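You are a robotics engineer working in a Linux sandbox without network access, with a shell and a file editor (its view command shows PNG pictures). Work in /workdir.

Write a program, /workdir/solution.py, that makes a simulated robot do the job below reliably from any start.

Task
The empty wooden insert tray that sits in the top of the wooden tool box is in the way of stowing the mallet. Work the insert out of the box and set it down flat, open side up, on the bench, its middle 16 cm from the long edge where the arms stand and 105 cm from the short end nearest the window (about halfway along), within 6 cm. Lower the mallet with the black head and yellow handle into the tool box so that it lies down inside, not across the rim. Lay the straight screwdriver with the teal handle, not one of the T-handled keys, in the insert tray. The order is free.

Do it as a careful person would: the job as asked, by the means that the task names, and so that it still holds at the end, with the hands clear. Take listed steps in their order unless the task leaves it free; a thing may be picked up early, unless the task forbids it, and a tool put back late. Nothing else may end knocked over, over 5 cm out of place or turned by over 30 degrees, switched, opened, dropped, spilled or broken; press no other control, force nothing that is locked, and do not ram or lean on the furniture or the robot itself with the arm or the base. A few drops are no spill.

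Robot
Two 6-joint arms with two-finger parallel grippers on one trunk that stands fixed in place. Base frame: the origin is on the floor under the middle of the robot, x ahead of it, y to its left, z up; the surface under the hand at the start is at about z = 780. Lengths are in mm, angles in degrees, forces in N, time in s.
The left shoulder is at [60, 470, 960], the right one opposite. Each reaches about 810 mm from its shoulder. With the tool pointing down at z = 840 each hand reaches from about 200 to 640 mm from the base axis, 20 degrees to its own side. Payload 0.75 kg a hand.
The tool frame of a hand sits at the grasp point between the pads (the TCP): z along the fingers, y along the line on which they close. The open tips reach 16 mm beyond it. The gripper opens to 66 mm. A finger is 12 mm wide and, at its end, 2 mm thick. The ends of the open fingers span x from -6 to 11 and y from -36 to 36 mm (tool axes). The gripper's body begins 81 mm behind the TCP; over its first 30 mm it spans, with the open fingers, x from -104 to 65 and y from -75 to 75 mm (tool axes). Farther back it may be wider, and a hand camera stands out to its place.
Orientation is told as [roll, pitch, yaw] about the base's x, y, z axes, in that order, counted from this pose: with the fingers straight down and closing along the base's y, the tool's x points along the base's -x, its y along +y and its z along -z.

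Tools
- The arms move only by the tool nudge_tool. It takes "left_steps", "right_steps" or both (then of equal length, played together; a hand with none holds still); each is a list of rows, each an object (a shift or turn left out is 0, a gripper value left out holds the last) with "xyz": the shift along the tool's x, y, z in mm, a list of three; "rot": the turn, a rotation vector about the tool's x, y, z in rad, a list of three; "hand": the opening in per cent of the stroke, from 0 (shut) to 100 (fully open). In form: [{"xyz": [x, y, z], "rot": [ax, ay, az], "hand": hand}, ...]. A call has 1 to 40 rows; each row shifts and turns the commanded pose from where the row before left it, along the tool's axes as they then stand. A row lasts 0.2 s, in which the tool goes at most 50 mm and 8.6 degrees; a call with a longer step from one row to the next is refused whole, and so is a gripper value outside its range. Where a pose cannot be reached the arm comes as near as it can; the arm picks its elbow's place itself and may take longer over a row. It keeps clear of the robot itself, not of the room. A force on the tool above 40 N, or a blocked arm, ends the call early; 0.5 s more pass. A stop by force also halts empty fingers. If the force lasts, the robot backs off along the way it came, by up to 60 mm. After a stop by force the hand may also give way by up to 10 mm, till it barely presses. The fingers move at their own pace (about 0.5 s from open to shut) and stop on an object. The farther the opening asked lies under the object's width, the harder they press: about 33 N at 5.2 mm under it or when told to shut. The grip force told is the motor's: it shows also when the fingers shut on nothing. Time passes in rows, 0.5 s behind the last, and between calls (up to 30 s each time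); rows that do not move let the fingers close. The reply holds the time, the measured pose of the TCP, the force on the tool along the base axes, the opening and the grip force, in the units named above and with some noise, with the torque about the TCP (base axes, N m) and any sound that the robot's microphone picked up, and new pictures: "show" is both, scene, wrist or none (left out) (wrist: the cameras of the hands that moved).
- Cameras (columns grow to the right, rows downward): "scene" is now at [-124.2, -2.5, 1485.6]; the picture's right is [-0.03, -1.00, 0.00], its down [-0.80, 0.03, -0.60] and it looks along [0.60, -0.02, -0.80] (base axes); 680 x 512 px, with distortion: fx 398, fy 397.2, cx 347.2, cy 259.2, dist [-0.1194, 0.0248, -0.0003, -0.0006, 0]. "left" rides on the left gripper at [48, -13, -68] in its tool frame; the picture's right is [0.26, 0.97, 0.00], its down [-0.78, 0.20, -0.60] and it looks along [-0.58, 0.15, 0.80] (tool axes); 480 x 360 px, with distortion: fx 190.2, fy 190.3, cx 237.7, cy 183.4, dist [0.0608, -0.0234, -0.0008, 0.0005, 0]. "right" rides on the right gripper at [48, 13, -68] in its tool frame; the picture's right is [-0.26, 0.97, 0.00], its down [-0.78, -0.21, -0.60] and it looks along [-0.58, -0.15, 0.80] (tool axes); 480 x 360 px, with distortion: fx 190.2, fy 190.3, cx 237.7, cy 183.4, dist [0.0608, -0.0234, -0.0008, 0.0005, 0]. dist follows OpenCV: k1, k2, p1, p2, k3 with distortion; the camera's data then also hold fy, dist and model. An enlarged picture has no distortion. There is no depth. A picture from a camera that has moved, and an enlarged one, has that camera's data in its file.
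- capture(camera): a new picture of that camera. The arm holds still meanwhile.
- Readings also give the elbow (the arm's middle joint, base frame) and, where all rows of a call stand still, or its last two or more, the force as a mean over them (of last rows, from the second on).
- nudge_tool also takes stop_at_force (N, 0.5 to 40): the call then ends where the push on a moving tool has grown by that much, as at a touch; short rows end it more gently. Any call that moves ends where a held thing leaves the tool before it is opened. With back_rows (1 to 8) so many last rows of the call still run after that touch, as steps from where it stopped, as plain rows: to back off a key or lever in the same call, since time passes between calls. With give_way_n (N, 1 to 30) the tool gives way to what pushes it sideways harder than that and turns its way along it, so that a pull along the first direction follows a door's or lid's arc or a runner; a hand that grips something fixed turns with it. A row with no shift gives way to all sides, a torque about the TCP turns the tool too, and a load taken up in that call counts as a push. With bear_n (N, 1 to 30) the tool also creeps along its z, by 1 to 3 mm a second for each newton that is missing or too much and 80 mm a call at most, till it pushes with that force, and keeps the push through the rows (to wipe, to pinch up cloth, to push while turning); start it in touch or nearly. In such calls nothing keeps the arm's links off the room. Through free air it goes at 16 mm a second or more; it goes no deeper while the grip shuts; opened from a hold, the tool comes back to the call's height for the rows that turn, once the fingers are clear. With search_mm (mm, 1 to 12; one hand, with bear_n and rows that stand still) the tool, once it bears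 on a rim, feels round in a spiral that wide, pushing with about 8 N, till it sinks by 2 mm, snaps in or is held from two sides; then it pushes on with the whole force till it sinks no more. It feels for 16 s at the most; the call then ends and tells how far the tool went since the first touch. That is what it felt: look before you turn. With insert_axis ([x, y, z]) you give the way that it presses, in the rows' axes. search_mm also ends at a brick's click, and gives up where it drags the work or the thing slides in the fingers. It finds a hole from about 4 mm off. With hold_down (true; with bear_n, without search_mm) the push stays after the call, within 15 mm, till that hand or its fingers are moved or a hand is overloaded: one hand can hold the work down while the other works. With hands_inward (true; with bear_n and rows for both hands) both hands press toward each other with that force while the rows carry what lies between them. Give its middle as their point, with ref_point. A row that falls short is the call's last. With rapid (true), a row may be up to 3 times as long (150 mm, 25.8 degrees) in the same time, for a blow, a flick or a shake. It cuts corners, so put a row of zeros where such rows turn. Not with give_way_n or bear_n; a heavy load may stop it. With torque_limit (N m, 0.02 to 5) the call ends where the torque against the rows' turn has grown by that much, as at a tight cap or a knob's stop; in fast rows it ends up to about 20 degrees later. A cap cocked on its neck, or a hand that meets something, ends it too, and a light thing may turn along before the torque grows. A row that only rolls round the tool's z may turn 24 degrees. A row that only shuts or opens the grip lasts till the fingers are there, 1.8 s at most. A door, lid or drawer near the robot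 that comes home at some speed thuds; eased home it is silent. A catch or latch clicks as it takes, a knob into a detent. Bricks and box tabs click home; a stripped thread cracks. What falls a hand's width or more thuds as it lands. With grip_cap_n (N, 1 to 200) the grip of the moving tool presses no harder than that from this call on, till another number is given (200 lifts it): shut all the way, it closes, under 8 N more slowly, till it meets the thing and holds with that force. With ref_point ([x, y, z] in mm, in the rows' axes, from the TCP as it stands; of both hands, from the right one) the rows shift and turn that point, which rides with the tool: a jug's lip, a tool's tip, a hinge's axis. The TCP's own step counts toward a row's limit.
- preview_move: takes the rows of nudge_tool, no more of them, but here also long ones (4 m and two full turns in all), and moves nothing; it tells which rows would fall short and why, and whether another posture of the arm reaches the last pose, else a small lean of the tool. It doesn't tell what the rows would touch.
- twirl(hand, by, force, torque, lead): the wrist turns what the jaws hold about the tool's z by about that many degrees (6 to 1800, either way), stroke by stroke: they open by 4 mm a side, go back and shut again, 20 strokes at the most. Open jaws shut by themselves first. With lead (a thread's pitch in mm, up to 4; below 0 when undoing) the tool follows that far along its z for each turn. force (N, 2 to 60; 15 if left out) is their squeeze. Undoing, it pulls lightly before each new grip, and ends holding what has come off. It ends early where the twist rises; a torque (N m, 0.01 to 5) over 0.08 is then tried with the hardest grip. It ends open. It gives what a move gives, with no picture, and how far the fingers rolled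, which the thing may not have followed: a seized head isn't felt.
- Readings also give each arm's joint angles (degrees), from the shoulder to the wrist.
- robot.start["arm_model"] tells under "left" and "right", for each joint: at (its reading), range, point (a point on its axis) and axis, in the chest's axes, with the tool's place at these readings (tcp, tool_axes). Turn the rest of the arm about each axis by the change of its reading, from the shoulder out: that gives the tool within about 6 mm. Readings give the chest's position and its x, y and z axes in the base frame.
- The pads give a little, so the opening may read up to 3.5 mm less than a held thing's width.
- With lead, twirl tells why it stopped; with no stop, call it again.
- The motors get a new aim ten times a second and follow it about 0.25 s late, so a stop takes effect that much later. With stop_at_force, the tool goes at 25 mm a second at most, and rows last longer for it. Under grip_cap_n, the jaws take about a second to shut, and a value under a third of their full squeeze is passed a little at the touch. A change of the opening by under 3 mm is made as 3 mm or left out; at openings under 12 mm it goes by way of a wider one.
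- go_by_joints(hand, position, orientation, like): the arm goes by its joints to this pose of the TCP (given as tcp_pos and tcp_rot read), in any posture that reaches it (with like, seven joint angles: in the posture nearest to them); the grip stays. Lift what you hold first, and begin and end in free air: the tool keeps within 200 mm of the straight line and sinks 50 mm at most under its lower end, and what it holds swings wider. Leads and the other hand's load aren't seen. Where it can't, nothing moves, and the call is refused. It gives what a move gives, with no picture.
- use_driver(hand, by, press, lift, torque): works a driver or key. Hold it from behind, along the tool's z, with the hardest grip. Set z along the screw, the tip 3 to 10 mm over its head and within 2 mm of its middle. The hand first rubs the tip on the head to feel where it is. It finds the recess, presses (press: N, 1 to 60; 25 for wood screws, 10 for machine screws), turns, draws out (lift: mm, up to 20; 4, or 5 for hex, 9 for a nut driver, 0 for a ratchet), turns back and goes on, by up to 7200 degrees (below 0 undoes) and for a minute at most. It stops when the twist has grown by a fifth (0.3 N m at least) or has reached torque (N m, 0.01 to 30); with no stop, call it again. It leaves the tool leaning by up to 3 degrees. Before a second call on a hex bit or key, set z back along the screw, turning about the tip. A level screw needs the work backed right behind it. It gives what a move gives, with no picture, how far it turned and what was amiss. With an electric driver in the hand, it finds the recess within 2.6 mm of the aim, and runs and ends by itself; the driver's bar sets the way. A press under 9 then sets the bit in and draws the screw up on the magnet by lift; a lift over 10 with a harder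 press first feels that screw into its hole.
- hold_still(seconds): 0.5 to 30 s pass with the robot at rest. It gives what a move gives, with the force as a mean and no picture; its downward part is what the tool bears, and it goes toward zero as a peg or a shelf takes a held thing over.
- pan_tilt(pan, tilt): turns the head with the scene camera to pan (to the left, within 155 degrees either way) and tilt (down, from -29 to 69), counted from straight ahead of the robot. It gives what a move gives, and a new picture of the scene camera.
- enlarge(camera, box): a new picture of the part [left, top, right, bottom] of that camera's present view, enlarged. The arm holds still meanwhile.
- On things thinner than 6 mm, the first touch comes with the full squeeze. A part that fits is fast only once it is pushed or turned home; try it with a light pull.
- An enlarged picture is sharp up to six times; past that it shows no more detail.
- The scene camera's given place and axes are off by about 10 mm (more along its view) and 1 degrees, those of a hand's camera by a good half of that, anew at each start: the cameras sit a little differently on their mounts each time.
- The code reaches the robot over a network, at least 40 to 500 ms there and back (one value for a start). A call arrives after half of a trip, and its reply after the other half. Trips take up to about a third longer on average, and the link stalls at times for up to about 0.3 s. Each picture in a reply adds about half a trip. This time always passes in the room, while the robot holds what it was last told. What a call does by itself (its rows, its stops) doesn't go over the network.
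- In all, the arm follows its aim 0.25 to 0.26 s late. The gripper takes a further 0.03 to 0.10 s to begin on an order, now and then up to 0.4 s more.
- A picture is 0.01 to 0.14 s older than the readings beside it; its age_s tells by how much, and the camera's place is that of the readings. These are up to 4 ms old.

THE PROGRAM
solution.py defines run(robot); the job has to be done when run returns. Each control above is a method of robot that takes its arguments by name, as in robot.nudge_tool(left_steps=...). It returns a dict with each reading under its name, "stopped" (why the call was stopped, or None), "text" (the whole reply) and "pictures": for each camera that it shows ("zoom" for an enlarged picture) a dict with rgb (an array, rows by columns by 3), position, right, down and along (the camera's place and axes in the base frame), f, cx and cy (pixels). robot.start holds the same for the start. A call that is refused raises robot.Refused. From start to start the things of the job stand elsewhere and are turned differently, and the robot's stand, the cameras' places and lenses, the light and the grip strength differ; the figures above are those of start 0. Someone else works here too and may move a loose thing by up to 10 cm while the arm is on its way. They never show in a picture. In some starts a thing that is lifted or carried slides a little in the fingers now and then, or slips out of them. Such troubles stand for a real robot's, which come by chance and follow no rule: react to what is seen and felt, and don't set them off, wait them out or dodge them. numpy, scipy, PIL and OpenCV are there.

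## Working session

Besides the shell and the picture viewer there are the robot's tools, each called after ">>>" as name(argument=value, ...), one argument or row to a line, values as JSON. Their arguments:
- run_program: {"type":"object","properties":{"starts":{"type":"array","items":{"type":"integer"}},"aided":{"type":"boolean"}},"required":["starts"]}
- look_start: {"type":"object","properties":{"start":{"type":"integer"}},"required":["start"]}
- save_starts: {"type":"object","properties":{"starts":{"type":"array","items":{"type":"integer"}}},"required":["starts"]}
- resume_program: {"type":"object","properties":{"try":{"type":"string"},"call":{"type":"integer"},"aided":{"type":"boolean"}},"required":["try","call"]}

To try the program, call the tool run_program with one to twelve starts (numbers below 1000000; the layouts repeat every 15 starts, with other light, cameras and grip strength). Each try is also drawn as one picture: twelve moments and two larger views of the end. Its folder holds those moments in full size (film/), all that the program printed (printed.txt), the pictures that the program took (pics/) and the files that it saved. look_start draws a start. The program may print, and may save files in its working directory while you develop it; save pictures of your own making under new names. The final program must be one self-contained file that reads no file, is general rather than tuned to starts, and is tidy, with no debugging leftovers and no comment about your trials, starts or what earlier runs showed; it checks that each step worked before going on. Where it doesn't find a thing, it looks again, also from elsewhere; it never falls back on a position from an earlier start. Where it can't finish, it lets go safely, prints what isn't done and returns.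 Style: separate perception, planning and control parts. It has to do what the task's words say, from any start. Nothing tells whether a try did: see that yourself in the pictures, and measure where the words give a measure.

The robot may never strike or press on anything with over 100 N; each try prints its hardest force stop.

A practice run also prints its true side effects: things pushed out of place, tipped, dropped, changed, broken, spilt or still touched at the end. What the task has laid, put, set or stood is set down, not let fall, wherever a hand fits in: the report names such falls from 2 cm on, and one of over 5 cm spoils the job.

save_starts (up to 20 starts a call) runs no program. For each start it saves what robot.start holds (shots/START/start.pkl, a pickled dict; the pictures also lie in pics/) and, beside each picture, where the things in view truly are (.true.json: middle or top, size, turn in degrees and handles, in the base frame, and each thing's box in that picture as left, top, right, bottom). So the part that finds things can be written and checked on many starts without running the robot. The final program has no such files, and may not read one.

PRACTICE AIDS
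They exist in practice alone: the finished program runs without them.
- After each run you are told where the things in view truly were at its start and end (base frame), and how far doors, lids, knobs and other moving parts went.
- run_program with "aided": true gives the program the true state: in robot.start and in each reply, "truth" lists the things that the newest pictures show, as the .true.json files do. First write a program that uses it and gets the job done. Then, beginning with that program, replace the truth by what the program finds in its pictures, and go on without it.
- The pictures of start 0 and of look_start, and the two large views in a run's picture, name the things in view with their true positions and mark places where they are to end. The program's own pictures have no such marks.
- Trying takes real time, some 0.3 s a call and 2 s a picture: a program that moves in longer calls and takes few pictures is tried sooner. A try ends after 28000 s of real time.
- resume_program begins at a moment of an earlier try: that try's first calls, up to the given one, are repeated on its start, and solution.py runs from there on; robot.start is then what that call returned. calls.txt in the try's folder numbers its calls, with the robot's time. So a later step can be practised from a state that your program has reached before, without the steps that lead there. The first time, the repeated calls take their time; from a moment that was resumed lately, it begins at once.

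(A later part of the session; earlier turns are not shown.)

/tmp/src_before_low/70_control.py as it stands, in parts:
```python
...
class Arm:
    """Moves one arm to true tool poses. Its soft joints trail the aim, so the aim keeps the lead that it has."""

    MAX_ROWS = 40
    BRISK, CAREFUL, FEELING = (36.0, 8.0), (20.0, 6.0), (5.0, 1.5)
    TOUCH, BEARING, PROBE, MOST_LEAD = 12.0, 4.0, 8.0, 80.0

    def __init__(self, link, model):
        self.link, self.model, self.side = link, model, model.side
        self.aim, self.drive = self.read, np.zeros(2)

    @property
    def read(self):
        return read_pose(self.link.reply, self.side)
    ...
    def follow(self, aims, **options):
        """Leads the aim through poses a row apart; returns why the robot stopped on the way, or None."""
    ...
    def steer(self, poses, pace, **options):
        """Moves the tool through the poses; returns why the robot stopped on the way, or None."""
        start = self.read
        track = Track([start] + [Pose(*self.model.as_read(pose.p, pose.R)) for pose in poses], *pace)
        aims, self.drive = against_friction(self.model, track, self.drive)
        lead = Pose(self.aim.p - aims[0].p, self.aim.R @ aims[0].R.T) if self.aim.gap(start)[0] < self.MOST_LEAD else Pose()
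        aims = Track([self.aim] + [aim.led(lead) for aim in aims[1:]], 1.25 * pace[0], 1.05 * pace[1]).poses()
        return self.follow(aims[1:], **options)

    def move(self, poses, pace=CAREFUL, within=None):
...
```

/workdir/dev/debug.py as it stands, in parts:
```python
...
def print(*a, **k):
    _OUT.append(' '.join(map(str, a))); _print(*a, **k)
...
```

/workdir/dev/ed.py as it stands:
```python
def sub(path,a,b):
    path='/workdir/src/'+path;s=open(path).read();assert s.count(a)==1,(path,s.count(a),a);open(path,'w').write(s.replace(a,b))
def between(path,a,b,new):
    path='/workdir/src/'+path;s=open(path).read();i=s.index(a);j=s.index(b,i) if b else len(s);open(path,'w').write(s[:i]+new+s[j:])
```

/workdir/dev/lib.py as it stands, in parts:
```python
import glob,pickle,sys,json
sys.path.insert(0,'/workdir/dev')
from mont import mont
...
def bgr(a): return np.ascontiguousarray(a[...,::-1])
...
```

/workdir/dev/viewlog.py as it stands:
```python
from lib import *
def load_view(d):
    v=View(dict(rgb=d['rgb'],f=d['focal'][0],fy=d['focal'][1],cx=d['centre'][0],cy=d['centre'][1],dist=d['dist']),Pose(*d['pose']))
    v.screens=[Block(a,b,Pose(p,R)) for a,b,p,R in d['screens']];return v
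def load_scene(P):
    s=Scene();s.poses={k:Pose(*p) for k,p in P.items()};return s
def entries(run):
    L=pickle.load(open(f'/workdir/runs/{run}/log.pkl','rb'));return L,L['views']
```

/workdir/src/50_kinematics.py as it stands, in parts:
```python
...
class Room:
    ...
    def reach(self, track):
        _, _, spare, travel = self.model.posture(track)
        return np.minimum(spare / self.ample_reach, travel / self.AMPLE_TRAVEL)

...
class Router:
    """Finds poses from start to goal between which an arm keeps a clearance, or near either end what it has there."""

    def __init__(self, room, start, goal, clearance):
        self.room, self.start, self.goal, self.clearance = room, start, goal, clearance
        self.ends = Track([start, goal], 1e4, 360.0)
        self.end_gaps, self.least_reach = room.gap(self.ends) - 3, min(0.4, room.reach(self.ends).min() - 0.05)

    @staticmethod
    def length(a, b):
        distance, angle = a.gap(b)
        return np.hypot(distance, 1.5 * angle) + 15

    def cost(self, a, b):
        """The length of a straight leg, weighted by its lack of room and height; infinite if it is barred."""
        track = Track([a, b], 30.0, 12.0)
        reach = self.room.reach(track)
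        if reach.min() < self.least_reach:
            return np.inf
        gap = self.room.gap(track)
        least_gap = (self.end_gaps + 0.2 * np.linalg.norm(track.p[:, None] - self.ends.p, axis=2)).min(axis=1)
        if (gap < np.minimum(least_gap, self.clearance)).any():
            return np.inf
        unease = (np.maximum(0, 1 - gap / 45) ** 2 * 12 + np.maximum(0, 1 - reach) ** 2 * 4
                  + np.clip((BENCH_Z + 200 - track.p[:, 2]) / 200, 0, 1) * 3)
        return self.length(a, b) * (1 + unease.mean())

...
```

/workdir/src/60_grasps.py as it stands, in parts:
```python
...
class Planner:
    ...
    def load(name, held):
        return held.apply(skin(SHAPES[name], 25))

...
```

>>> run_program(
  starts=[135,136,137,138,139,140,141,142,143,144,145,146],
  aided=true,
)

```text
start 135: the program ran to its end; ended at 137 s after 64 calls; force stops 0; side effects: tool tray was dropped, not set down; tool tray doesn't lie flat; picture: runs/024_start135/film.png
truly, at the start (base frame, mm): tool tray middle [340.0, 69.0, 942.0], turned -90.0 degrees; stone workbench top [800.0, 340.0, 780.0], turned -90.0 degrees; rubber mallet middle [480.0, -365.0, 809.0], turned 20.0 degrees; wooden tool box middle [347.0, -20.0, 869.0], turned -90.0 degrees; teal screwdriver middle [492.0, 334.0, 789.0], turned 89.0 degrees; tool tray top [340.0, 69.0, 934.0], turned -90.0 degrees; adjustable spanner middle [259.0, -85.0, 798.0], turned -89.0 degrees; long T-handle hex key middle [324.0, 50.0, 795.0], turned -96.0 degrees; long red screwdriver middle [435.0, -78.0, 800.0], turned -91.0 degrees; 13 mm spanner middle [394.0, 34.0, 794.0], turned -78.0 degrees
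truly, at the end (base frame, mm): tool tray middle [334.0, 47.0, 852.0], turned -90.0 degrees; stone workbench top [800.0, 340.0, 780.0], turned -90.0 degrees; rubber mallet middle [480.0, -365.0, 809.0], turned 20.0 degrees; wooden tool box middle [347.0, -20.0, 869.0], turned -90.0 degrees; teal screwdriver middle [492.0, 334.0, 789.0], turned 89.0 degrees; tool tray top [331.0, 47.0, 845.0], turned -90.0 degrees; clutch rotor middle [425.0, 725.0, 840.0], turned to -0.0 degrees (shut 0.0, open 360.0); primer bulb middle [395.0, 787.0, 873.0], slid to -0.0 (shut 0.0, open 6.0); stripped engine middle [451.0, 747.0, 844.0], turned -90.0 degrees; spark plug middle [508.0, -559.0, 791.0], turned -78.0 degrees; choke lever middle [437.0, 821.0, 893.0], turned to 0.0 degrees (shut 0.0, open 60.0); short T-spanner middle [544.0, 560.0, 786.0], turned 18.0 degrees; spark plug middle [547.0, -568.0, 790.0], turned -107.0 degrees; steel parts tray middle [540.0, -590.0, 791.0], turned -86.0 degrees
truly, parts that move: clutch rotor turns from 0 (shut) to 360 (open) degrees: -0 at the start, -0 to -0 on the way, -0 at the end; primer bulb slides from 0 (shut) to 6 (open) mm: -0 at the start, -0 to -0 on the way, -0 at the end; choke lever turns from 0 (shut) to 60 (open) degrees: 0 at the start, 0 to 0 on the way, 0 at the end
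DROP at share 0.09 aside -3.3: [-6.7, 61.7, 206.7] [1.3, 1.7, 0.7]
Trying again: the tray has slipped out.
Not done: practice ended early.

start 136: the program ran to its end; ended at 114 s after 61 calls; force stops 0; side effects: tool tray doesn't lie flat; picture: runs/024_start136/film.png
truly, at the start (base frame, mm): tool tray middle [390.0, 69.0, 942.0], turned -90.0 degrees; stone workbench top [850.0, 340.0, 780.0], turned -90.0 degrees; rubber mallet middle [711.0, -275.0, 809.0], turned -140.0 degrees; wooden tool box middle [397.0, -20.0, 869.0], turned -90.0 degrees; teal screwdriver middle [588.0, 289.0, 789.0], turned 91.0 degrees; tool tray top [390.0, 69.0, 934.0], turned -90.0 degrees; adjustable spanner middle [309.0, -85.0, 798.0], turned -89.0 degrees; 13 mm spanner middle [444.0, 34.0, 794.0], turned -78.0 degrees; long red screwdriver middle [485.0, -78.0, 800.0], turned -91.0 degrees
truly, at the end (base frame, mm): tool tray middle [390.0, 136.0, 964.0], turned -91.0 degrees; stone workbench top [850.0, 340.0, 780.0], turned -90.0 degrees; rubber mallet middle [711.0, -275.0, 809.0], turned -140.0 degrees; wooden tool box middle [397.0, -20.0, 869.0], turned -90.0 degrees; teal screwdriver middle [588.0, 289.0, 789.0], turned 91.0 degrees; tool tray top [390.0, 137.0, 957.0], turned -91.0 degrees; clutch rotor middle [475.0, 725.0, 840.0], turned to -0.0 degrees (shut 0.0, open 360.0); primer bulb middle [445.0, 788.0, 873.0], slid to -0.0 (shut 0.0, open 6.0); stripped engine middle [501.0, 747.0, 844.0], turned -90.0 degrees; spark plug middle [558.0, -558.0, 791.0], turned -78.0 degrees; choke lever middle [487.0, 821.0, 893.0], turned to 0.0 degrees (shut 0.0, open 60.0)
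truly, parts that move: clutch rotor turns from 0 (shut) to 360 (open) degrees: -0 at the start, -0 to -0 on the way, -0 at the end; primer bulb slides from 0 (shut) to 6 (open) mm: -0 at the start, -0 to -0 on the way, -0 at the end; choke lever turns from 0 (shut) to 60 (open) degrees: 0 at the start, 0 to 0 on the way, 0 at the end
DROP at share 0.28 aside 1.6: [-3.8, 155.7, 205.2] [2.6, 2.4, -0.0]
Trying again: the tray has slipped out.
Not done: practice ended early.

start 137: the program ran to its end; ended at 127 s after 61 calls; force stops 0; side effects: tool tray tipped; tool tray was dropped, not set down; picture: runs/024_start137/film.png
truly, at the start (base frame, mm): tool tray middle [390.0, 119.0, 942.0], turned -90.0 degrees; stone workbench top [850.0, 390.0, 780.0], turned -90.0 degrees; rubber mallet middle [598.0, -301.0, 809.0], turned -2.0 degrees; wooden tool box middle [397.0, 30.0, 869.0], turned -90.0 degrees; teal screwdriver middle [646.0, 316.0, 789.0], turned 168.0 degrees; tool tray top [390.0, 119.0, 934.0], turned -90.0 degrees; 13 mm spanner middle [444.0, 84.0, 794.0], turned -78.0 degrees; adjustable spanner middle [309.0, -35.0, 798.0], turned -89.0 degrees; long red screwdriver middle [485.0, -28.0, 800.0], turned -91.0 degrees; spark plug middle [558.0, -508.0, 791.0], turned -78.0 degrees
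truly, at the end (base frame, mm): tool tray middle [383.0, 263.0, 878.0], turned -90.0 degrees; stone workbench top [850.0, 390.0, 780.0], turned -90.0 degrees; rubber mallet middle [598.0, -301.0, 809.0], turned -2.0 degrees; wooden tool box middle [397.0, 30.0, 869.0], turned -90.0 degrees; teal screwdriver middle [646.0, 316.0, 789.0], turned 168.0 degrees; tool tray top [383.0, 255.0, 878.0], turned -90.0 degrees; clutch rotor middle [475.0, 775.0, 840.0], turned to -0.0 degrees (shut 0.0, open 360.0); primer bulb middle [445.0, 838.0, 873.0], slid to -0.0 (shut 0.0, open 6.0)
truly, parts that move: clutch rotor turns from 0 (shut) to 360 (open) degrees: -0 at the start, -0 to -0 on the way, -0 at the end; primer bulb slides from 0 (shut) to 6 (open) mm: -0 at the start, -0 to -0 on the way, -0 at the end
DROP at share 0.40 aside 3.5: [3.8, 213.6, 204.2] [0.7, 1.8, 0.1]
Trying again: the tray has slipped out.
Not done: practice ended early.

start 138: the program ran to its end; ended at 139 s after 71 calls; force stops 0; side effects: tool tray doesn't lie flat; picture: runs/024_start138/film.png
truly, at the start (base frame, mm): tool tray middle [340.0, 69.0, 942.0], turned -90.0 degrees; stone workbench top [800.0, 340.0, 780.0], turned -90.0 degrees; rubber mallet middle [561.0, -301.0, 809.0], turned -177.0 degrees; wooden tool box middle [347.0, -20.0, 869.0], turned -90.0 degrees; teal screwdriver middle [621.0, 245.0, 789.0], turned -6.0 degrees; tool tray top [340.0, 69.0, 934.0], turned -90.0 degrees; adjustable spanner middle [259.0, -85.0, 798.0], turned -89.0 degrees; long T-handle hex key middle [324.0, 50.0, 795.0], turned -96.0 degrees; 13 mm spanner middle [394.0, 34.0, 794.0], turned -78.0 degrees; long red screwdriver middle [435.0, -78.0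, 800.0], turned -91.0 degrees
truly, at the end (base frame, mm): tool tray middle [340.0, 154.0, 968.0], turned -91.0 degrees; stone workbench top [800.0, 340.0, 780.0], turned -90.0 degrees; rubber mallet middle [561.0, -301.0, 809.0], turned -177.0 degrees; wooden tool box middle [347.0, -20.0, 869.0], turned -90.0 degrees; teal screwdriver middle [621.0, 245.0, 789.0], turned -6.0 degrees; tool tray top [340.0, 156.0, 961.0], turned -91.0 degrees; clutch rotor middle [425.0, 725.0, 840.0], turned to -0.0 degrees (shut 0.0, open 360.0); primer bulb middle [395.0, 787.0, 873.0], slid to -0.0 (shut 0.0, open 6.0); stripped engine middle [451.0, 747.0, 844.0], turned -90.0 degrees; spark plug middle [508.0, -559.0, 791.0], turned -78.0 degrees; choke lever middle [437.0, 821.0, 893.0], turned to 0.0 degrees (shut 0.0, open 60.0); spark plug middle [547.0, -568.0, 790.0], turned -107.0 degrees; steel parts tray middle [540.0, -590.0, 791.0], turned -86.0 degrees; short T-spanner middle [544.0, 560.0, 786.0], turned 18.0 degrees
truly, parts that move: clutch rotor turns from 0 (shut) to 360 (open) degrees: -0 at the start, -0 to -0 on the way, -0 at the end; primer bulb slides from 0 (shut) to 6 (open) mm: -0 at the start, -0 to -0 on the way, -0 at the end; choke lever turns from 0 (shut) to 60 (open) degrees: 0 at the start, 0 to 0 on the way, 0 at the end; clutch drum turns from 0 (shut) to 360 (open) degrees: 0 at the start, 0 to 0 on the way, 0 at the end
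DROP at share 0.34 aside 1.6: [-0.1, 178.8, 218.0] [2.4, 0.9, -0.1]
Trying again: the tray has slipped out.
Not done: practice ended early.

start 139: the program ran to its end; ended at 129 s after 67 calls; force stops 0; side effects: tool tray doesn't lie flat; picture: runs/024_start139/film.png
truly, at the start (base frame, mm): tool tray middle [440.0, 119.0, 942.0], turned -90.0 degrees; stone workbench top [900.0, 390.0, 780.0], turned -90.0 degrees; rubber mallet middle [675.0, -311.0, 809.0], turned 168.0 degrees; wooden tool box middle [447.0, 30.0, 869.0], turned -90.0 degrees; teal screwdriver middle [652.0, 361.0, 789.0], turned 90.0 degrees; tool tray top [440.0, 119.0, 934.0], turned -90.0 degrees; adjustable spanner middle [359.0, -35.0, 798.0], turned -89.0 degrees; 13 mm spanner middle [494.0, 84.0, 794.0], turned -78.0 degrees; long red screwdriver middle [535.0, -28.0, 800.0], turned -91.0 degrees
truly, at the end (base frame, mm): tool tray middle [441.0, 136.0, 958.0], turned -90.0 degrees; stone workbench top [900.0, 390.0, 780.0], turned -90.0 degrees; rubber mallet middle [675.0, -311.0, 809.0], turned 168.0 degrees; wooden tool box middle [447.0, 31.0, 869.0], turned -90.0 degrees; teal screwdriver middle [652.0, 361.0, 789.0], turned 90.0 degrees; tool tray top [441.0, 137.0, 950.0], turned -90.0 degrees
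DROP at share 0.19 aside -7.1: [-1.5, 105.9, 209.3] [0.6, 1.3, -0.3]
Trying again: the tray has slipped out.
Not done: practice ended early.

start 140: the program ran to its end; ended at 119 s after 63 calls; force stops 0; side effects: tool tray was dropped, not set down; picture: runs/024_start140/film.png
truly, at the start (base frame, mm): tool tray middle [333.0, 65.0, 942.0], turned -90.0 degrees; stone workbench top [800.0, 340.0, 780.0], turned -90.0 degrees; rubber mallet middle [575.0, -387.0, 809.0], turned -12.0 degrees; wooden tool box middle [340.0, -24.0, 869.0], turned -90.0 degrees; teal screwdriver middle [529.0, 300.0, 789.0], turned -115.0 degrees; tool tray top [333.0, 65.0, 934.0], turned -90.0 degrees; adjustable spanner middle [252.0, -89.0, 798.0], turned -89.0 degrees; long T-handle hex key middle [317.0, 46.0, 795.0], turned -96.0 degrees; 13 mm spanner middle [387.0, 30.0, 794.0], turned -78.0 degrees; long red screwdriver middle [428.0, -82.0, 800.0], turned -91.0 degrees
truly, at the end (base frame, mm): tool tray middle [300.0, 297.0, 794.0], turned -95.0 degrees; stone workbench top [800.0, 340.0, 780.0], turned -90.0 degrees; rubber mallet middle [575.0, -387.0, 809.0], turned -12.0 degrees; wooden tool box middle [339.0, -25.0, 869.0], turned -90.0 degrees; teal screwdriver middle [529.0, 300.0, 789.0], turned -115.0 degrees; tool tray top [300.0, 297.0, 786.0], turned -95.0 degrees; clutch rotor middle [425.0, 725.0, 840.0], turned to -0.0 degrees (shut 0.0, open 360.0); primer bulb middle [395.0, 788.0, 873.0], slid to -0.0 (shut 0.0, open 6.0); stripped engine middle [451.0, 747.0, 844.0], turned -90.0 degrees; spark plug middle [508.0, -558.0, 791.0], turned -78.0 degrees; choke lever middle [437.0, 821.0, 893.0], turned to 0.0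 degrees (shut 0.0, open 60.0); short T-spanner middle [544.0, 560.0, 786.0], turned 18.0 degrees; spark plug middle [547.0, -568.0, 790.0], turned -107.0 degrees; steel parts tray middle [540.0, -590.0, 791.0], turned -86.0 degrees
truly, parts that move: clutch rotor turns from 0 (shut) to 360 (open) degrees: -0 at the start, -0 to -0 on the way, -0 at the end; primer bulb slides from 0 (shut) to 6 (open) mm: -0 at the start, -0 to -0 on the way, -0 at the end; choke lever turns from 0 (shut) to 60 (open) degrees: 0 at the start, 0 to 0 on the way, 0 at the end; clutch drum turns from 0 (shut) to 360 (open) degrees: 0 at the start, 0 to 0 on the way, 0 at the end
DROP at share 0.54 aside -1.0: [-0.9, 285.6, 220.3] [0.8, 1.4, 0.7]
Trying again: the tray has slipped out.
Not done: practice ended early.

start 141: the program ran to its end; ended at 129 s after 67 calls; force stops 0; side effects: tool tray tipped; tool tray was dropped, not set down; tool tray doesn't lie flat; picture: runs/024_start141/film.png
truly, at the start (base frame, mm): tool tray middle [390.0, 69.0, 942.0], turned -90.0 degrees; stone workbench top [850.0, 340.0, 780.0], turned -90.0 degrees; rubber mallet middle [516.0, -342.0, 809.0], turned 15.0 degrees; wooden tool box middle [397.0, -20.0, 869.0], turned -90.0 degrees; teal screwdriver middle [618.0, 233.0, 789.0], turned -147.0 degrees; tool tray top [390.0, 69.0, 934.0], turned -90.0 degrees; adjustable spanner middle [309.0, -85.0, 798.0], turned -89.0 degrees; 13 mm spanner middle [444.0, 34.0, 794.0], turned -78.0 degrees; long red screwdriver middle [485.0, -78.0, 800.0], turned -91.0 degrees
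truly, at the end (base frame, mm): tool tray middle [393.0, 222.0, 877.0], turned -90.0 degrees; stone workbench top [850.0, 340.0, 780.0], turned -90.0 degrees; rubber mallet middle [516.0, -342.0, 809.0], turned 15.0 degrees; wooden tool box middle [397.0, -20.0, 869.0], turned -90.0 degrees; teal screwdriver middle [618.0, 233.0, 789.0], turned -147.0 degrees; clutch rotor middle [475.0, 725.0, 840.0], turned to -0.0 degrees (shut 0.0, open 360.0); primer bulb middle [445.0, 788.0, 873.0], slid to -0.0 (shut 0.0, open 6.0); stripped engine middle [501.0, 747.0, 844.0], turned -90.0 degrees; choke lever middle [487.0, 821.0, 893.0], turned to 0.0 degrees (shut 0.0, open 60.0); spark plug middle [558.0, -558.0, 791.0], turned -78.0 degrees
truly, parts that move: clutch rotor turns from 0 (shut) to 360 (open) degrees: -0 at the start, -0 to -0 on the way, -0 at the end; primer bulb slides from 0 (shut) to 6 (open) mm: -0 at the start, -0 to -0 on the way, -0 at the end; choke lever turns from 0 (shut) to 60 (open) degrees: 0 at the start, 0 to 0 on the way, 0 at the end; clutch drum turns from 0 (shut) to 360 (open) degrees: 0 at the start, 0 to 0 on the way, 0 at the end
DROP at share 0.41 aside -3.9: [-2.5, 224.0, 208.7] [1.2, 1.9, -0.3]
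Trying again: the tray has slipped out.
Not done: practice ended early.

start 142: the program ran to its end; ended at 118 s after 62 calls; force stops 0; side effects: tool tray was dropped, not set down; picture: runs/024_start142/film.png
truly, at the start (base frame, mm): tool tray middle [440.0, 69.0, 942.0], turned -90.0 degrees; stone workbench top [900.0, 340.0, 780.0], turned -90.0 degrees; rubber mallet middle [570.0, -310.0, 809.0], turned -177.0 degrees; wooden tool box middle [447.0, -20.0, 869.0], turned -90.0 degrees; teal screwdriver middle [636.0, 349.0, 789.0], turned 68.0 degrees; tool tray top [440.0, 69.0, 934.0], turned -90.0 degrees; adjustable spanner middle [359.0, -85.0, 798.0], turned -89.0 degrees; 13 mm spanner middle [494.0, 34.0, 794.0], turned -78.0 degrees; long red screwdriver middle [535.0, -78.0, 800.0], turned -91.0 degrees
truly, at the end (base frame, mm): tool tray middle [439.0, 318.0, 794.0], turned -66.0 degrees; stone workbench top [900.0, 340.0, 780.0], turned -90.0 degrees; rubber mallet middle [570.0, -310.0, 809.0], turned -177.0 degrees; wooden tool box middle [447.0, -20.0, 869.0], turned -90.0 degrees; teal screwdriver middle [636.0, 349.0, 789.0], turned 68.0 degrees; tool tray top [439.0, 318.0, 786.0], turned -66.0 degrees; primer bulb middle [495.0, 788.0, 873.0], slid to -0.0 (shut 0.0, open 6.0); clutch rotor middle [525.0, 725.0, 840.0], turned to -0.0 degrees (shut 0.0, open 360.0)
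truly, parts that move: primer bulb slides from 0 (shut) to 6 (open) mm: -0 at the start, -0 to -0 on the way, -0 at the end; clutch rotor turns from 0 (shut) to 360 (open) degrees: -0 at the start, -0 to -0 on the way, -0 at the end; clutch drum turns from 0 (shut) to 360 (open) degrees: 0 at the start, 0 to 0 on the way, 0 at the end
DROP at share 0.58 aside -5.8: [5.4, 343.1, 214.7] [0.7, 2.5, 23.5]
Trying again: the tray has slipped out.
Not done: practice ended early.

start 143: the program ran to its end; ended at 321 s after 182 calls; force stops 0; side effects: none; picture: runs/024_start143/film.png
truly, at the start (base frame, mm): tool tray middle [390.0, 119.0, 942.0], turned -90.0 degrees; stone workbench top [850.0, 390.0, 780.0], turned -90.0 degrees; rubber mallet middle [706.0, -123.0, 809.0], turned -173.0 degrees; wooden tool box middle [397.0, 30.0, 869.0], turned -90.0 degrees; teal screwdriver middle [575.0, 345.0, 789.0], turned -95.0 degrees; tool tray top [390.0, 119.0, 934.0], turned -90.0 degrees; adjustable spanner middle [309.0, -35.0, 798.0], turned -89.0 degrees; long T-handle hex key middle [374.0, 100.0, 795.0], turned -96.0 degrees; 13 mm spanner middle [444.0, 84.0, 794.0], turned -78.0 degrees; long red screwdriver middle [485.0, -28.0, 800.0], turned -91.0 degrees
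truly, at the end (base frame, mm): tool tray middle [390.0, 63.0, 942.0], turned -90.0 degrees; stone workbench top [850.0, 390.0, 780.0], turned -90.0 degrees; rubber mallet middle [706.0, -123.0, 809.0], turned -173.0 degrees; wooden tool box middle [397.0, 30.0, 869.0], turned -90.0 degrees; teal screwdriver middle [575.0, 345.0, 789.0], turned -95.0 degrees; tool tray top [390.0, 63.0, 934.0], turned -90.0 degrees; short T-spanner middle [594.0, 610.0, 786.0], turned 18.0 degrees; loose clutch middle [696.0, 421.0, 785.0], turned -90.0 degrees; green nozzle middle [694.0, 460.0, 784.0], turned -158.0 degrees; clutch rotor middle [475.0, 775.0, 840.0], turned to -0.0 degrees (shut 0.0, open 360.0); clutch drum middle [743.0, 564.0, 825.0], turned to 0.0 degrees (shut 0.0, open 360.0); stripped engine middle [501.0, 797.0, 844.0], turned -90.0 degrees; spark plug middle [558.0, -508.0, 791.0], turned -78.0 degrees; 10 mm spanner middle [779.0, 433.0, 783.0], turned -92.0 degrees
truly, parts that move: clutch rotor turns from 0 (shut) to 360 (open) degrees: -0 at the start, -0 to -0 on the way, -0 at the end; primer bulb slides from 0 (shut) to 6 (open) mm: -0 at the start, -0 to -0 on the way, -0 at the end; clutch drum turns from 0 (shut) to 360 (open) degrees: 0 at the start, 0 to 0 on the way, 0 at the end
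Trying again: the left arm did not get where it should.
Trying again: the left arm did not get where it should.
Trying again: the left arm did not get where it should.
Trying again: the left arm did not get where it should.
Trying again: the left arm did not get where it should.
Trying again: the left arm did not get where it should.
Trying again: the left arm did not get where it should.
Trying again: the left arm did not get where it should.
Trying again: the left arm did not get where it should.
Trying again: the left arm did not get where it should.
Trying again: the left arm did not get where it should.
Trying again: the left arm did not get where it should.
Trying again: the left arm did not get where it should.
Trying again: the left arm did not get where it should.
Trying again: the left arm did not get where it should.
Trying again: the left arm did not get where it should.
Trying again: the left arm did not get where it should.
Trying again: the left arm did not get where it should.
Trying again: the left arm did not get where it should.
Trying again: the left arm did not get where it should.
Trying again: the left arm did not get where it should.
Trying again: the left arm did not get where it should.
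Trying again: the left arm did not get where it should.
Trying again: the left arm did not get where it should.
Trying again: the left arm did not get where it should.
Trying again: the left arm did not get where it should.
Trying again: the left arm did not get where it should.
Trying again: the left arm did not get where it should.
Trying again: the left arm did not get where it should.
Not done: the insert tray is not in its place on the bench; the mallet does not lie in the tool box; the screwdriver does not lie in the tray.

start 144: the program ran to its end; ended at 117 s after 60 calls; force stops 0; side effects: tool tray tipped; tool tray was dropped, not set down; tool tray doesn't lie flat; picture: runs/024_start144/film.png
truly, at the start (base frame, mm): tool tray middle [390.0, 69.0, 942.0], turned -90.0 degrees; stone workbench top [850.0, 340.0, 780.0], turned -90.0 degrees; rubber mallet middle [618.0, -320.0, 809.0], turned -170.0 degrees; wooden tool box middle [397.0, -20.0, 869.0], turned -90.0 degrees; teal screwdriver middle [681.0, 241.0, 789.0], turned -148.0 degrees; tool tray top [390.0, 69.0, 934.0], turned -90.0 degrees; adjustable spanner middle [309.0, -85.0, 798.0], turned -89.0 degrees; 13 mm spanner middle [444.0, 34.0, 794.0], turned -78.0 degrees; long red screwdriver middle [485.0, -78.0, 800.0], turned -91.0 degrees
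truly, at the end (base frame, mm): tool tray middle [390.0, 223.0, 877.0], turned -90.0 degrees; stone workbench top [850.0, 340.0, 780.0], turned -90.0 degrees; rubber mallet middle [618.0, -320.0, 809.0], turned -170.0 degrees; wooden tool box middle [397.0, -20.0, 869.0], turned -90.0 degrees; teal screwdriver middle [681.0, 241.0, 789.0], turned -148.0 degrees; primer bulb middle [445.0, 788.0, 873.0], slid to -0.0 (shut 0.0, open 6.0); clutch rotor middle [475.0, 725.0, 840.0], turned to -0.0 degrees (shut 0.0, open 360.0); stripped engine middle [501.0, 747.0, 844.0], turned -90.0 degrees; spark plug middle [558.0, -558.0, 791.0], turned -78.0 degrees; choke lever middle [487.0, 821.0, 893.0], turned to 0.0 degrees (shut 0.0, open 60.0)
truly, parts that move: clutch rotor turns from 0 (shut) to 360 (open) degrees: -0 at the start, -0 to -0 on the way, -0 at the end; primer bulb slides from 0 (shut) to 6 (open) mm: -0 at the start, -0 to -0 on the way, -0 at the end; choke lever turns from 0 (shut) to 60 (open) degrees: 0 at the start, 0 to 0 on the way, 0 at the end
DROP at share 0.46 aside 0.9: [1.7, 245.5, 215.7] [1.4, 1.9, 0.6]
Trying again: the tray has slipped out.
Not done: practice ended early.

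start 145: the program ran to its end; ended at 131 s after 67 calls; force stops 0; side effects: tool tray was dropped, not set down; picture: runs/024_start145/film.png
truly, at the start (base frame, mm): tool tray middle [390.0, 69.0, 942.0], turned -90.0 degrees; stone workbench top [850.0, 340.0, 780.0], turned -90.0 degrees; rubber mallet middle [582.0, -331.0, 809.0], turned 162.0 degrees; wooden tool box middle [397.0, -20.0, 869.0], turned -90.0 degrees; teal screwdriver middle [680.0, 226.0, 789.0], turned -175.0 degrees; tool tray top [390.0, 69.0, 934.0], turned -90.0 degrees; adjustable spanner middle [309.0, -85.0, 798.0], turned -89.0 degrees; 13 mm spanner middle [444.0, 34.0, 794.0], turned -78.0 degrees; long red screwdriver middle [485.0, -78.0, 800.0], turned -91.0 degrees
truly, at the end (base frame, mm): tool tray middle [377.0, 287.0, 794.0], turned -89.0 degrees; stone workbench top [850.0, 340.0, 780.0], turned -90.0 degrees; rubber mallet middle [582.0, -331.0, 809.0], turned 162.0 degrees; wooden tool box middle [397.0, -21.0, 869.0], turned -90.0 degrees; teal screwdriver middle [680.0, 226.0, 789.0], turned -175.0 degrees; tool tray top [377.0, 287.0, 786.0], turned -89.0 degrees; primer bulb middle [445.0, 788.0, 873.0], slid to -0.0 (shut 0.0, open 6.0); clutch rotor middle [475.0, 725.0, 840.0], turned to -0.0 degrees (shut 0.0, open 360.0); stripped engine middle [501.0, 747.0, 844.0], turned -90.0 degrees; choke lever middle [487.0, 821.0, 893.0], turned to 0.0 degrees (shut 0.0, open 60.0); spark plug middle [558.0, -558.0, 791.0], turned -78.0 degrees
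truly, parts that move: clutch rotor turns from 0 (shut) to 360 (open) degrees: -0 at the start, -0 to -0 on the way, -0 at the end; primer bulb slides from 0 (shut) to 6 (open) mm: -0 at the start, -0 to -0 on the way, -0 at the end; choke lever turns from 0 (shut) to 60 (open) degrees: 0 at the start, 0 to 0 on the way, 0 at the end; clutch drum turns from 0 (shut) to 360 (open) degrees: 0 at the start, 0 to 0 on the way, 0 at the end
DROP at share 0.51 aside 2.4: [-1.5, 282.4, 212.9] [2.1, 2.5, 0.9]
Trying again: the tray has slipped out.
Not done: practice ended early.

start 146: the program ran to its end; ended at 149 s after 68 calls; force stops 0; side effects: tool tray tipped; tool tray was dropped, not set down; tool tray doesn't lie flat; picture: runs/024_start146/film.png
truly, at the start (base frame, mm): tool tray middle [440.0, 119.0, 942.0], turned -90.0 degrees; stone workbench top [900.0, 390.0, 780.0], turned -90.0 degrees; rubber mallet middle [607.0, -351.0, 809.0], turned -176.0 degrees; wooden tool box middle [447.0, 30.0, 869.0], turned -90.0 degrees; teal screwdriver middle [657.0, 307.0, 789.0], turned 106.0 degrees; tool tray top [440.0, 119.0, 934.0], turned -90.0 degrees; adjustable spanner middle [359.0, -35.0, 798.0], turned -89.0 degrees; 13 mm spanner middle [494.0, 84.0, 794.0], turned -78.0 degrees; long red screwdriver middle [535.0, -28.0, 800.0], turned -91.0 degrees
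truly, at the end (base frame, mm): tool tray middle [449.0, 274.0, 877.0], turned -90.0 degrees; stone workbench top [900.0, 390.0, 780.0], turned -90.0 degrees; rubber mallet middle [607.0, -351.0, 809.0], turned -176.0 degrees; wooden tool box middle [447.0, 30.0, 869.0], turned -90.0 degrees; teal screwdriver middle [657.0, 307.0, 789.0], turned 106.0 degrees
truly, parts that move: clutch drum turns from 0 (shut) to 360 (open) degrees: 0 at the start, 0 to 0 on the way, 0 at the end
DROP at share 0.48 aside 2.6: [1.9, 247.9, 209.2] [-0.2, 1.9, 0.1]
Trying again: the tray has slipped out.
Not done: practice ended early.
```

```bash
cd /workdir; sed -n 24,50p runs/024_start143/dbg.txt | cut -c1-200; python - <<'EOF'
import pickle,numpy as np
L=pickle.load(open('runs/024_start143/log.pkl','rb'))
for i,(c,k,r) in enumerate(L['log'][:60]):
    if i<2 or 33<i<50: print(i+1,c,[ (a,len(b)) if isinstance(b,list) else (a,b) for a,b in k.items()],r.get('left_tcp_pos'),r.get('left_tcp_rot'),r.get('left_joint angles'))
print(L['log'][40][2]['text'])
EOF
```

```text
Trying again: the left arm did not get where it should.
Trying again: the left arm did not get where it should.
Trying again: the left arm did not get where it should.
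Trying again: the left arm did not get where it should.
Trying again: the left arm did not get where it should.
Trying again: the left arm did not get where it should.
Trying again: the left arm did not get where it should.
Trying again: the left arm did not get where it should.
Trying again: the left arm did not get where it should.
Trying again: the left arm did not get where it should.
Trying again: the left arm did not get where it should.
Trying again: the left arm did not get where it should.
Trying again: the left arm did not get where it should.
Trying again: the left arm did not get where it should.
Trying again: the left arm did not get where it should.
Trying again: the left arm did not get where it should.
Trying again: the left arm did not get where it should.
Trying again: the left arm did not get where it should.
Trying again: the left arm did not get where it should.
Trying again: the left arm did not get where it should.
Trying again: the left arm did not get where it should.
Trying again: the left arm did not get where it should.
Trying again: the left arm did not get where it should.
Trying again: the left arm did not get where it should.
Trying again: the left arm did not get where it should.
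Trying again: the left arm did not get where it should.
Trying again: the left arm did not get where it should.
1 nudge_tool [('left_steps', 9)] [299.6, 520.2, 1150.1] [-0.8, -0.2, 0.1] [-12.5, -19.2, 0.0, 92.4, 0.8, 106.9, -12.2]
2 nudge_tool [('left_steps', 2)] [299.6, 522.1, 1150.6] [-0.7, -0.2, 0.1] [-12.9, -19.1, 0.0, 92.2, 0.8, 106.9, -12.5]
35 nudge_tool [('left_steps', 30)] [275.2, 213.6, 1101.0] [-14.9, 26.4, 120.4] [58.5, -21.6, 0.0, 109.1, -15.7, 66.7, -174.8]
36 nudge_tool [('left_steps', 40)] [329.3, 228.8, 1106.1] [-26.8, 18.8, 62.8] [34.6, -18.3, 0.0, 106.1, 14.9, 63.2, 98.6]
37 nudge_tool [('left_steps', 7)] [280.0, 217.0, 1101.3] [-17.4, 25.3, 110.6] [55.6, -22.5, 0.0, 109.9, -12.4, 64.7, 172.6]
38 nudge_tool [('left_steps', 28)] [282.4, 219.1, 1101.4] [-17.5, 25.2, 111.1] [55.1, -22.5, 0.0, 109.9, -12.4, 64.7, 172.6]
39 nudge_tool [('left_steps', 28)] [285.1, 221.7, 1101.4] [-17.3, 25.3, 111.9] [54.4, -22.5, 0.0, 109.9, -12.3, 64.7, 172.6]
40 nudge_tool [('left_steps', 28)] [287.9, 223.5, 1101.6] [-16.8, 25.6, 112.9] [53.5, -22.5, 0.0, 109.8, -11.7, 64.5, 172.6]
41 nudge_tool [('left_steps', 29)] [291.5, 226.2, 1102.8] [-16.6, 25.8, 113.8] [52.6, -22.5, 0.0, 109.7, -11.5, 64.5, 172.6]
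42 nudge_tool [('left_steps', 29)] [295.3, 228.9, 1103.2] [-16.2, 26.3, 115.0] [51.6, -22.5, 0.0, 109.6, -11.0, 64.3, 172.6]
43 nudge_tool [('left_steps', 29)] [299.4, 232.5, 1103.3] [-15.0, 26.6, 117.0] [50.0, -22.5, 0.0, 109.5, -9.9, 64.3, 172.6]
44 nudge_tool [('left_steps', 29)] [301.5, 233.5, 1104.0] [-15.1, 26.9, 117.3] [49.7, -22.5, 0.0, 109.4, -9.9, 64.0, 172.6]
45 nudge_tool [('left_steps', 29)] [305.1, 236.4, 1104.4] [-14.7, 27.2, 118.4] [48.7, -22.5, 0.0, 109.4, -9.5, 63.9, 172.6]
46 nudge_tool [('left_steps', 30)] [307.6, 238.4, 1104.8] [-14.4, 27.3, 119.2] [47.9, -22.5, 0.0, 109.3, -9.2, 63.8, 172.6]
47 nudge_tool [('left_steps', 30)] [310.2, 240.8, 1105.4] [-14.2, 27.5, 120.1] [47.2, -22.5, 0.0, 109.2, -9.0, 63.7, 172.6]
48 nudge_tool [('left_steps', 30)] [312.3, 242.8, 1105.4] [-13.9, 27.7, 120.9] [46.5, -22.5, 0.0, 109.2, -8.7, 63.7, 172.6]
49 nudge_tool [('left_steps', 31)] [315.0, 244.8, 1106.3] [-13.5, 28.0, 121.7] [45.8, -22.4, 0.0, 109.1, -8.3, 63.5, 172.6]
50 nudge_tool [('left_steps', 31)] [317.8, 246.6, 1106.8] [-13.1, 28.4, 122.6] [45.0, -22.4, 0.0, 109.0, -7.9, 63.2, 172.6]
time: 104.2
left_tcp_pos: [291.5, 226.2, 1102.8]
left_tcp_rot: [-16.6, 25.8, 113.8]
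left_force: [-3.3, 6.2, -9.0]
left_torque: [0.15, -0.28, -0.56]
left_gripper_width: 26.9
left_grasp_force: 0.1
left_joint angles: [52.6, -22.5, 0.0, 109.7, -11.5, 64.5, 172.6]
left_elbow: [24.1, 518.1, 1260.1]
left hand out of reach, approached as far as the arm can: row 1 (row 1: joint 6 at its end (1 is at the shoulder); short by 16.0 mm and 7.0 degrees)
right_tcp_pos: [300.9, -523.7, 1148.5]
right_tcp_rot: [1.1, 0.3, -0.2]
right_force: [0.5, 0.7, -0.9]
right_torque: [0.01, 0.02, -0.02]
right_gripper_width: 66.0
right_grasp_force: 0.0
right_joint angles: [-13.4, -18.5, 0.0, 92.1, 1.1, 107.0, -12.9]
right_elbow: [21.9, -461.0, 1263.0]
left joints allow a turn about the tool's z of: [350.0, 0.0]
chest position: [-0.1, -0.1, 960.0]
chest axes: [[1.0, 0.0, 0.0], [0.0, 1.0, 0.0], [0.0, 0.0, 1.0]]
head pan, tilt: [0.1, 50.0]
```

View /workdir/runs/024_start143/film.png

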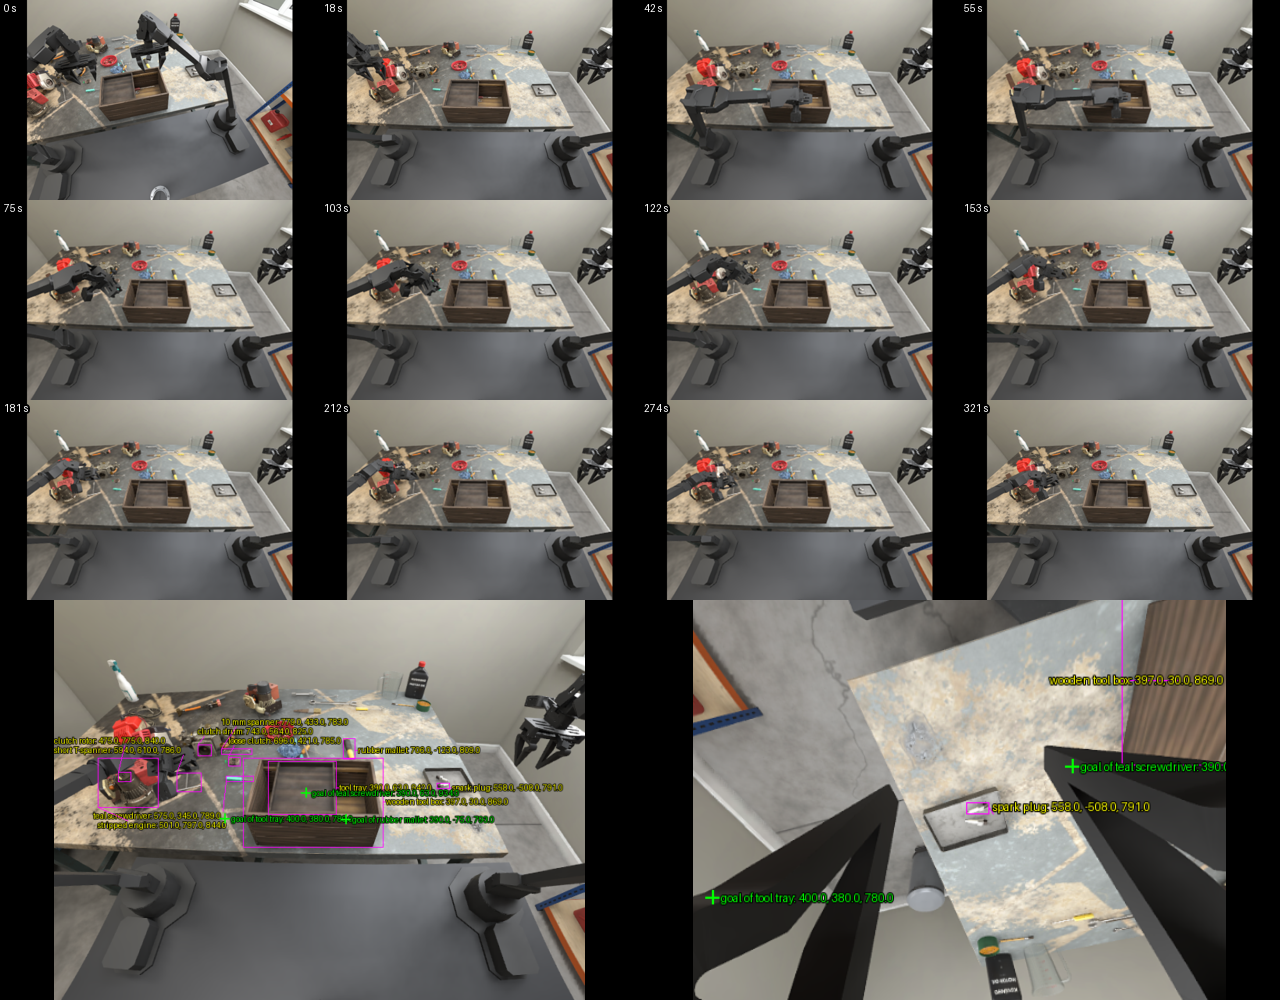

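```bash
cd /workdir; grep '^\[' runs/024_start143/dbg.txt | sed -n 8,30p | cut -c1-200; python - <<'EOF'
import pickle,numpy as np
L=pickle.load(open('runs/024_start143/log.pkl','rb'))
for i,(c,k,r) in enumerate(L['log'][:60]):
    if 26<i<37: print(i+1,c,[ (a,len(b)) if isinstance(b,list) else (a,b) for a,b in k.items()],r.get('left_tcp_pos'),r.get('left_tcp_rot'),r.get('left_joint angles'),[l for l in r['text'].split('\n') if 'reach' in l or 'allow' in l or 'unw' in l or 'turned' in l])
print(L['start']['arm_model']['left']['range'])
EOF
```

```text
[12] bench [237.8, -665.3, 780.0] [0.0, 0.0, 0.3] goal [392.3 385.5 780. ] (5s)
[13] locate box True [386. 37.2 780. ] -0.2 ERR [-4. 7.2 0. ] -0.2 truetilt 0
[13] locate tray True [386. 125.7 928. ] -0.4 ERR [-4. 6.7 0. ] -0.4 truetilt 0
[14] locate mallet True [ 568.6 -133.9 809. ] 6.9 ERRmid [-8. 4.9 -0. ] -0.1 truetilt 0
[15] locate screwdriver True [570.9 392.1 789. ] -95.4 ERR [-7.8 4.8 0. ] -0.4 truetilt 0
[15] pick l tray_pull 0.56 [333.5 31.1 949.6] x-0 t35>180
[15] pick r tray_pull 0.57 [333.5 31.1 949.6] x-0 t35>180
[17] move2 l [302. 31.3 994.7] x-0 t35>180 off [-2. -1.8 -4. ] 1.6 lead [ 1.6 -3.8 -2.3] F [-7. 19. -4.] w 66.0
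[18] hand l [-4.9 -4.5 3.1] [ 3. -1.2 2.4]
[18] locate tray True [387. 125.6 928. ] -0.4 ERR [-3. 6.6 0. ] -0.4 truetilt 0
[20] move1 l [313.8 31.2 979.1] x-0 t35>180 off [-1.4 2.1 -0.6] 0.6 lead [ 0.4 1. -7.9] F [ 0. -1. 7.] w 40.1
[25] feel 2.4 l [334.4 31. 949.6] x-0 t35>180 off [ 0.6 -1.3 3.3] 0.5 lead [ -0.4 2.9 -11.5] F [-3. 1. 8.] w 39.8
[26] touch [334.9 29.8 952.7] F [-0. -3. 10.]
[27] jaws 0 -> 5.8 F [ 2. -5. 12.] grip 21.2 dz 0.0
[29] feel 0.2 l [335.6 -29.1 951.2] x-1 t36>179 off [ 0.8 0.1 -2. ] 0.2 lead [-2.6 -4.2 -9. ] F [-10. 28. 2.] w 5.8
[31] move1 l [304.4 -28.6 994. ] x-1 t36>179 off [ -0.2 -1.3 -14. ] 1.2 lead [-1.8 0.1 24.6] F [ 0. 2. -9.] w 26.9
28 nudge_tool [('left_steps', 2)] [342.3, 24.6, 949.2] [-0.4, 32.2, 177.2] [68.3, 26.5, 0.0, 79.7, -33.1, 63.8, -102.1] ["left joints allow a turn about the tool's z of: [70.0, -270.0]"]
29 nudge_tool [('left_steps', 12), ('stop_at_force', 12.0)] [342.3, -32.1, 949.2] [-0.1, 32.4, 176.7] [70.5, 37.4, 0.0, 61.1, -31.6, 70.8, -105.0] ["left joints allow a turn about the tool's z of: [70.0, -280.0]"]
30 nudge_tool [('left_steps', 2)] [341.2, -34.5, 949.7] [0.0, 32.5, 176.3] [70.7, 37.6, 0.0, 60.7, -31.6, 70.7, -105.3] ["left joints allow a turn about the tool's z of: [70.0, -280.0]"]
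31 nudge_tool [('left_steps', 4)] [309.9, -33.3, 979.9] [-1.5, 31.7, 175.9] [73.9, 35.4, 0.0, 58.5, -31.0, 77.6, -105.3] ["left joints allow a turn about the tool's z of: [70.0, -280.0]"]
32 nudge_tool [('left_steps', 29)] [266.9, 212.5, 1111.0] [-16.1, 25.7, 118.2] [60.6, -22.1, 0.0, 107.5, -16.7, 69.3, -175.1] ['left hand out of reach, approached as far as the arm can: row 14 (row 14: joint 6 at its end (1 is at the shoulder); short by 21.0 mm and 8.0 degrees)', "left joints allow a turn about the tool's z of: [0.0, -350.0]"]
33 nudge_tool [('left_steps', 29)] [275.2, 213.3, 1100.4] [-14.6, 26.3, 120.4] [58.3, -21.7, 0.0, 109.3, -15.3, 66.5, -175.1] ["left joints allow a turn about the tool's z of: [0.0, -350.0]"]
34 nudge_tool [('left_steps', 30)] [276.2, 213.1, 1101.2] [-14.7, 26.4, 120.4] [58.2, -21.5, 0.0, 109.0, -15.3, 66.5, -175.2] ["left joints allow a turn about the tool's z of: [0.0, -350.0]"]
35 nudge_tool [('left_steps', 30)] [275.2, 213.6, 1101.0] [-14.9, 26.4, 120.4] [58.5, -21.6, 0.0, 109.1, -15.7, 66.7, -174.8] ["left joints allow a turn about the tool's z of: [0.0, -350.0]"]
36 nudge_tool [('left_steps', 40)] [329.3, 228.8, 1106.1] [-26.8, 18.8, 62.8] [34.6, -18.3, 0.0, 106.1, 14.9, 63.2, 98.6] ["left joints allow a turn about the tool's z of: [270.0, -70.0]"]
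37 nudge_tool [('left_steps', 7)] [280.0, 217.0, 1101.3] [-17.4, 25.3, 110.6] [55.6, -22.5, 0.0, 109.9, -12.4, 64.7, 172.6] ['left hand out of reach, approached as far as the arm can: row 7 (row 7: joint 6 at its end (1 is at the shoulder); short by 7.0 mm and 6.0 degrees)', "left joints allow a turn about the tool's z of: [350.0, 0.0]"]
[[-175.0, 175.0], [-104.0, 70.0], [0.0, 0.0], [2.0, 178.0], [-175.0, 175.0], [-105.0, 126.0], [-175.0, 175.0]]
```

```bash
cd /workdir/dev; cat > /tmp/e3.py <<'EOF'
import sys; sys.path.insert(0,'/workdir/dev')
from ed import *
sub('50_kinematics.py','''        if reach.min() < self.least_reach:
            return np.inf
        gap = self''','''        if reach.min() < self.least_reach or a.gap(b)[1] > self.MOST_TURN:
            return np.inf
        gap = self''')
sub('50_kinematics.py','''what it has there."""

''','''what it has there."""

    MOST_TURN = 160.0  # on one leg, so that the sense of the turn is beyond doubt

''')
sub('70_control.py','''        return self.follow(aims[1:], **options)
''','''        stopped = self.follow(aims[1:], **options)
        if self.aim.gap(self.read)[1] > self.MOST_LAG:
            return self.follow(aims[-2::-1]) or "the wrist could not follow, so it went back"
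        return stopped
''')
sub('70_control.py','TOUCH, BEARING, PROBE, MOST_LEAD = 12.0, 4.0, 8.0, 80.0','TOUCH, BEARING, PROBE, MOST_LEAD, MOST_LAG = 12.0, 4.0, 8.0, 80.0, 25.0')
EOF
python /tmp/e3.py; cd ..; cat > dev/t58.py <<'EOF'
from viewlog import *
rows=[]
for n in (135,136,137,141,146):
    L,V=entries(f'024_start{n}');es=[e for e in V if e[2]=='tray'][-3:]
    print(n,es[-1][6]['tray'],[t for t in L['log'][-1][2].get('truth',[]) if t['name']=='tool tray'][:1] if n==137 else '')
    ims=[load_view(es[0][3][0]).rgb[100:320,130:423]]+[load_view(e[3][-1]).rgb for e in es[1:]]
    rows.append(np.hstack([cv2.resize(bgr(i),(400,300)) for i in ims]))
cv2.imwrite('view/a.png',np.vstack(rows))
EOF
python dev/t58.py
```

```text
135 (array([334.,  47., 838.]), 0.0, 23) 
136 (array([390., 136., 950.]), -1.0, 13) 
137 (array([383., 263., 864.]), 0.0, 90) [{'name': 'tool tray', 'centre': [383.0, 263.0, 878.0], 'size': [196.0, 224.0, 28.0], 'yaw': -90.0, 'tilt': 90, 'foot_top_z': [780.0, 976.0]}]
141 (array([393., 222., 863.]), 0.0, 72) 
146 (array([449., 274., 863.]), 0.0, 70) 
```

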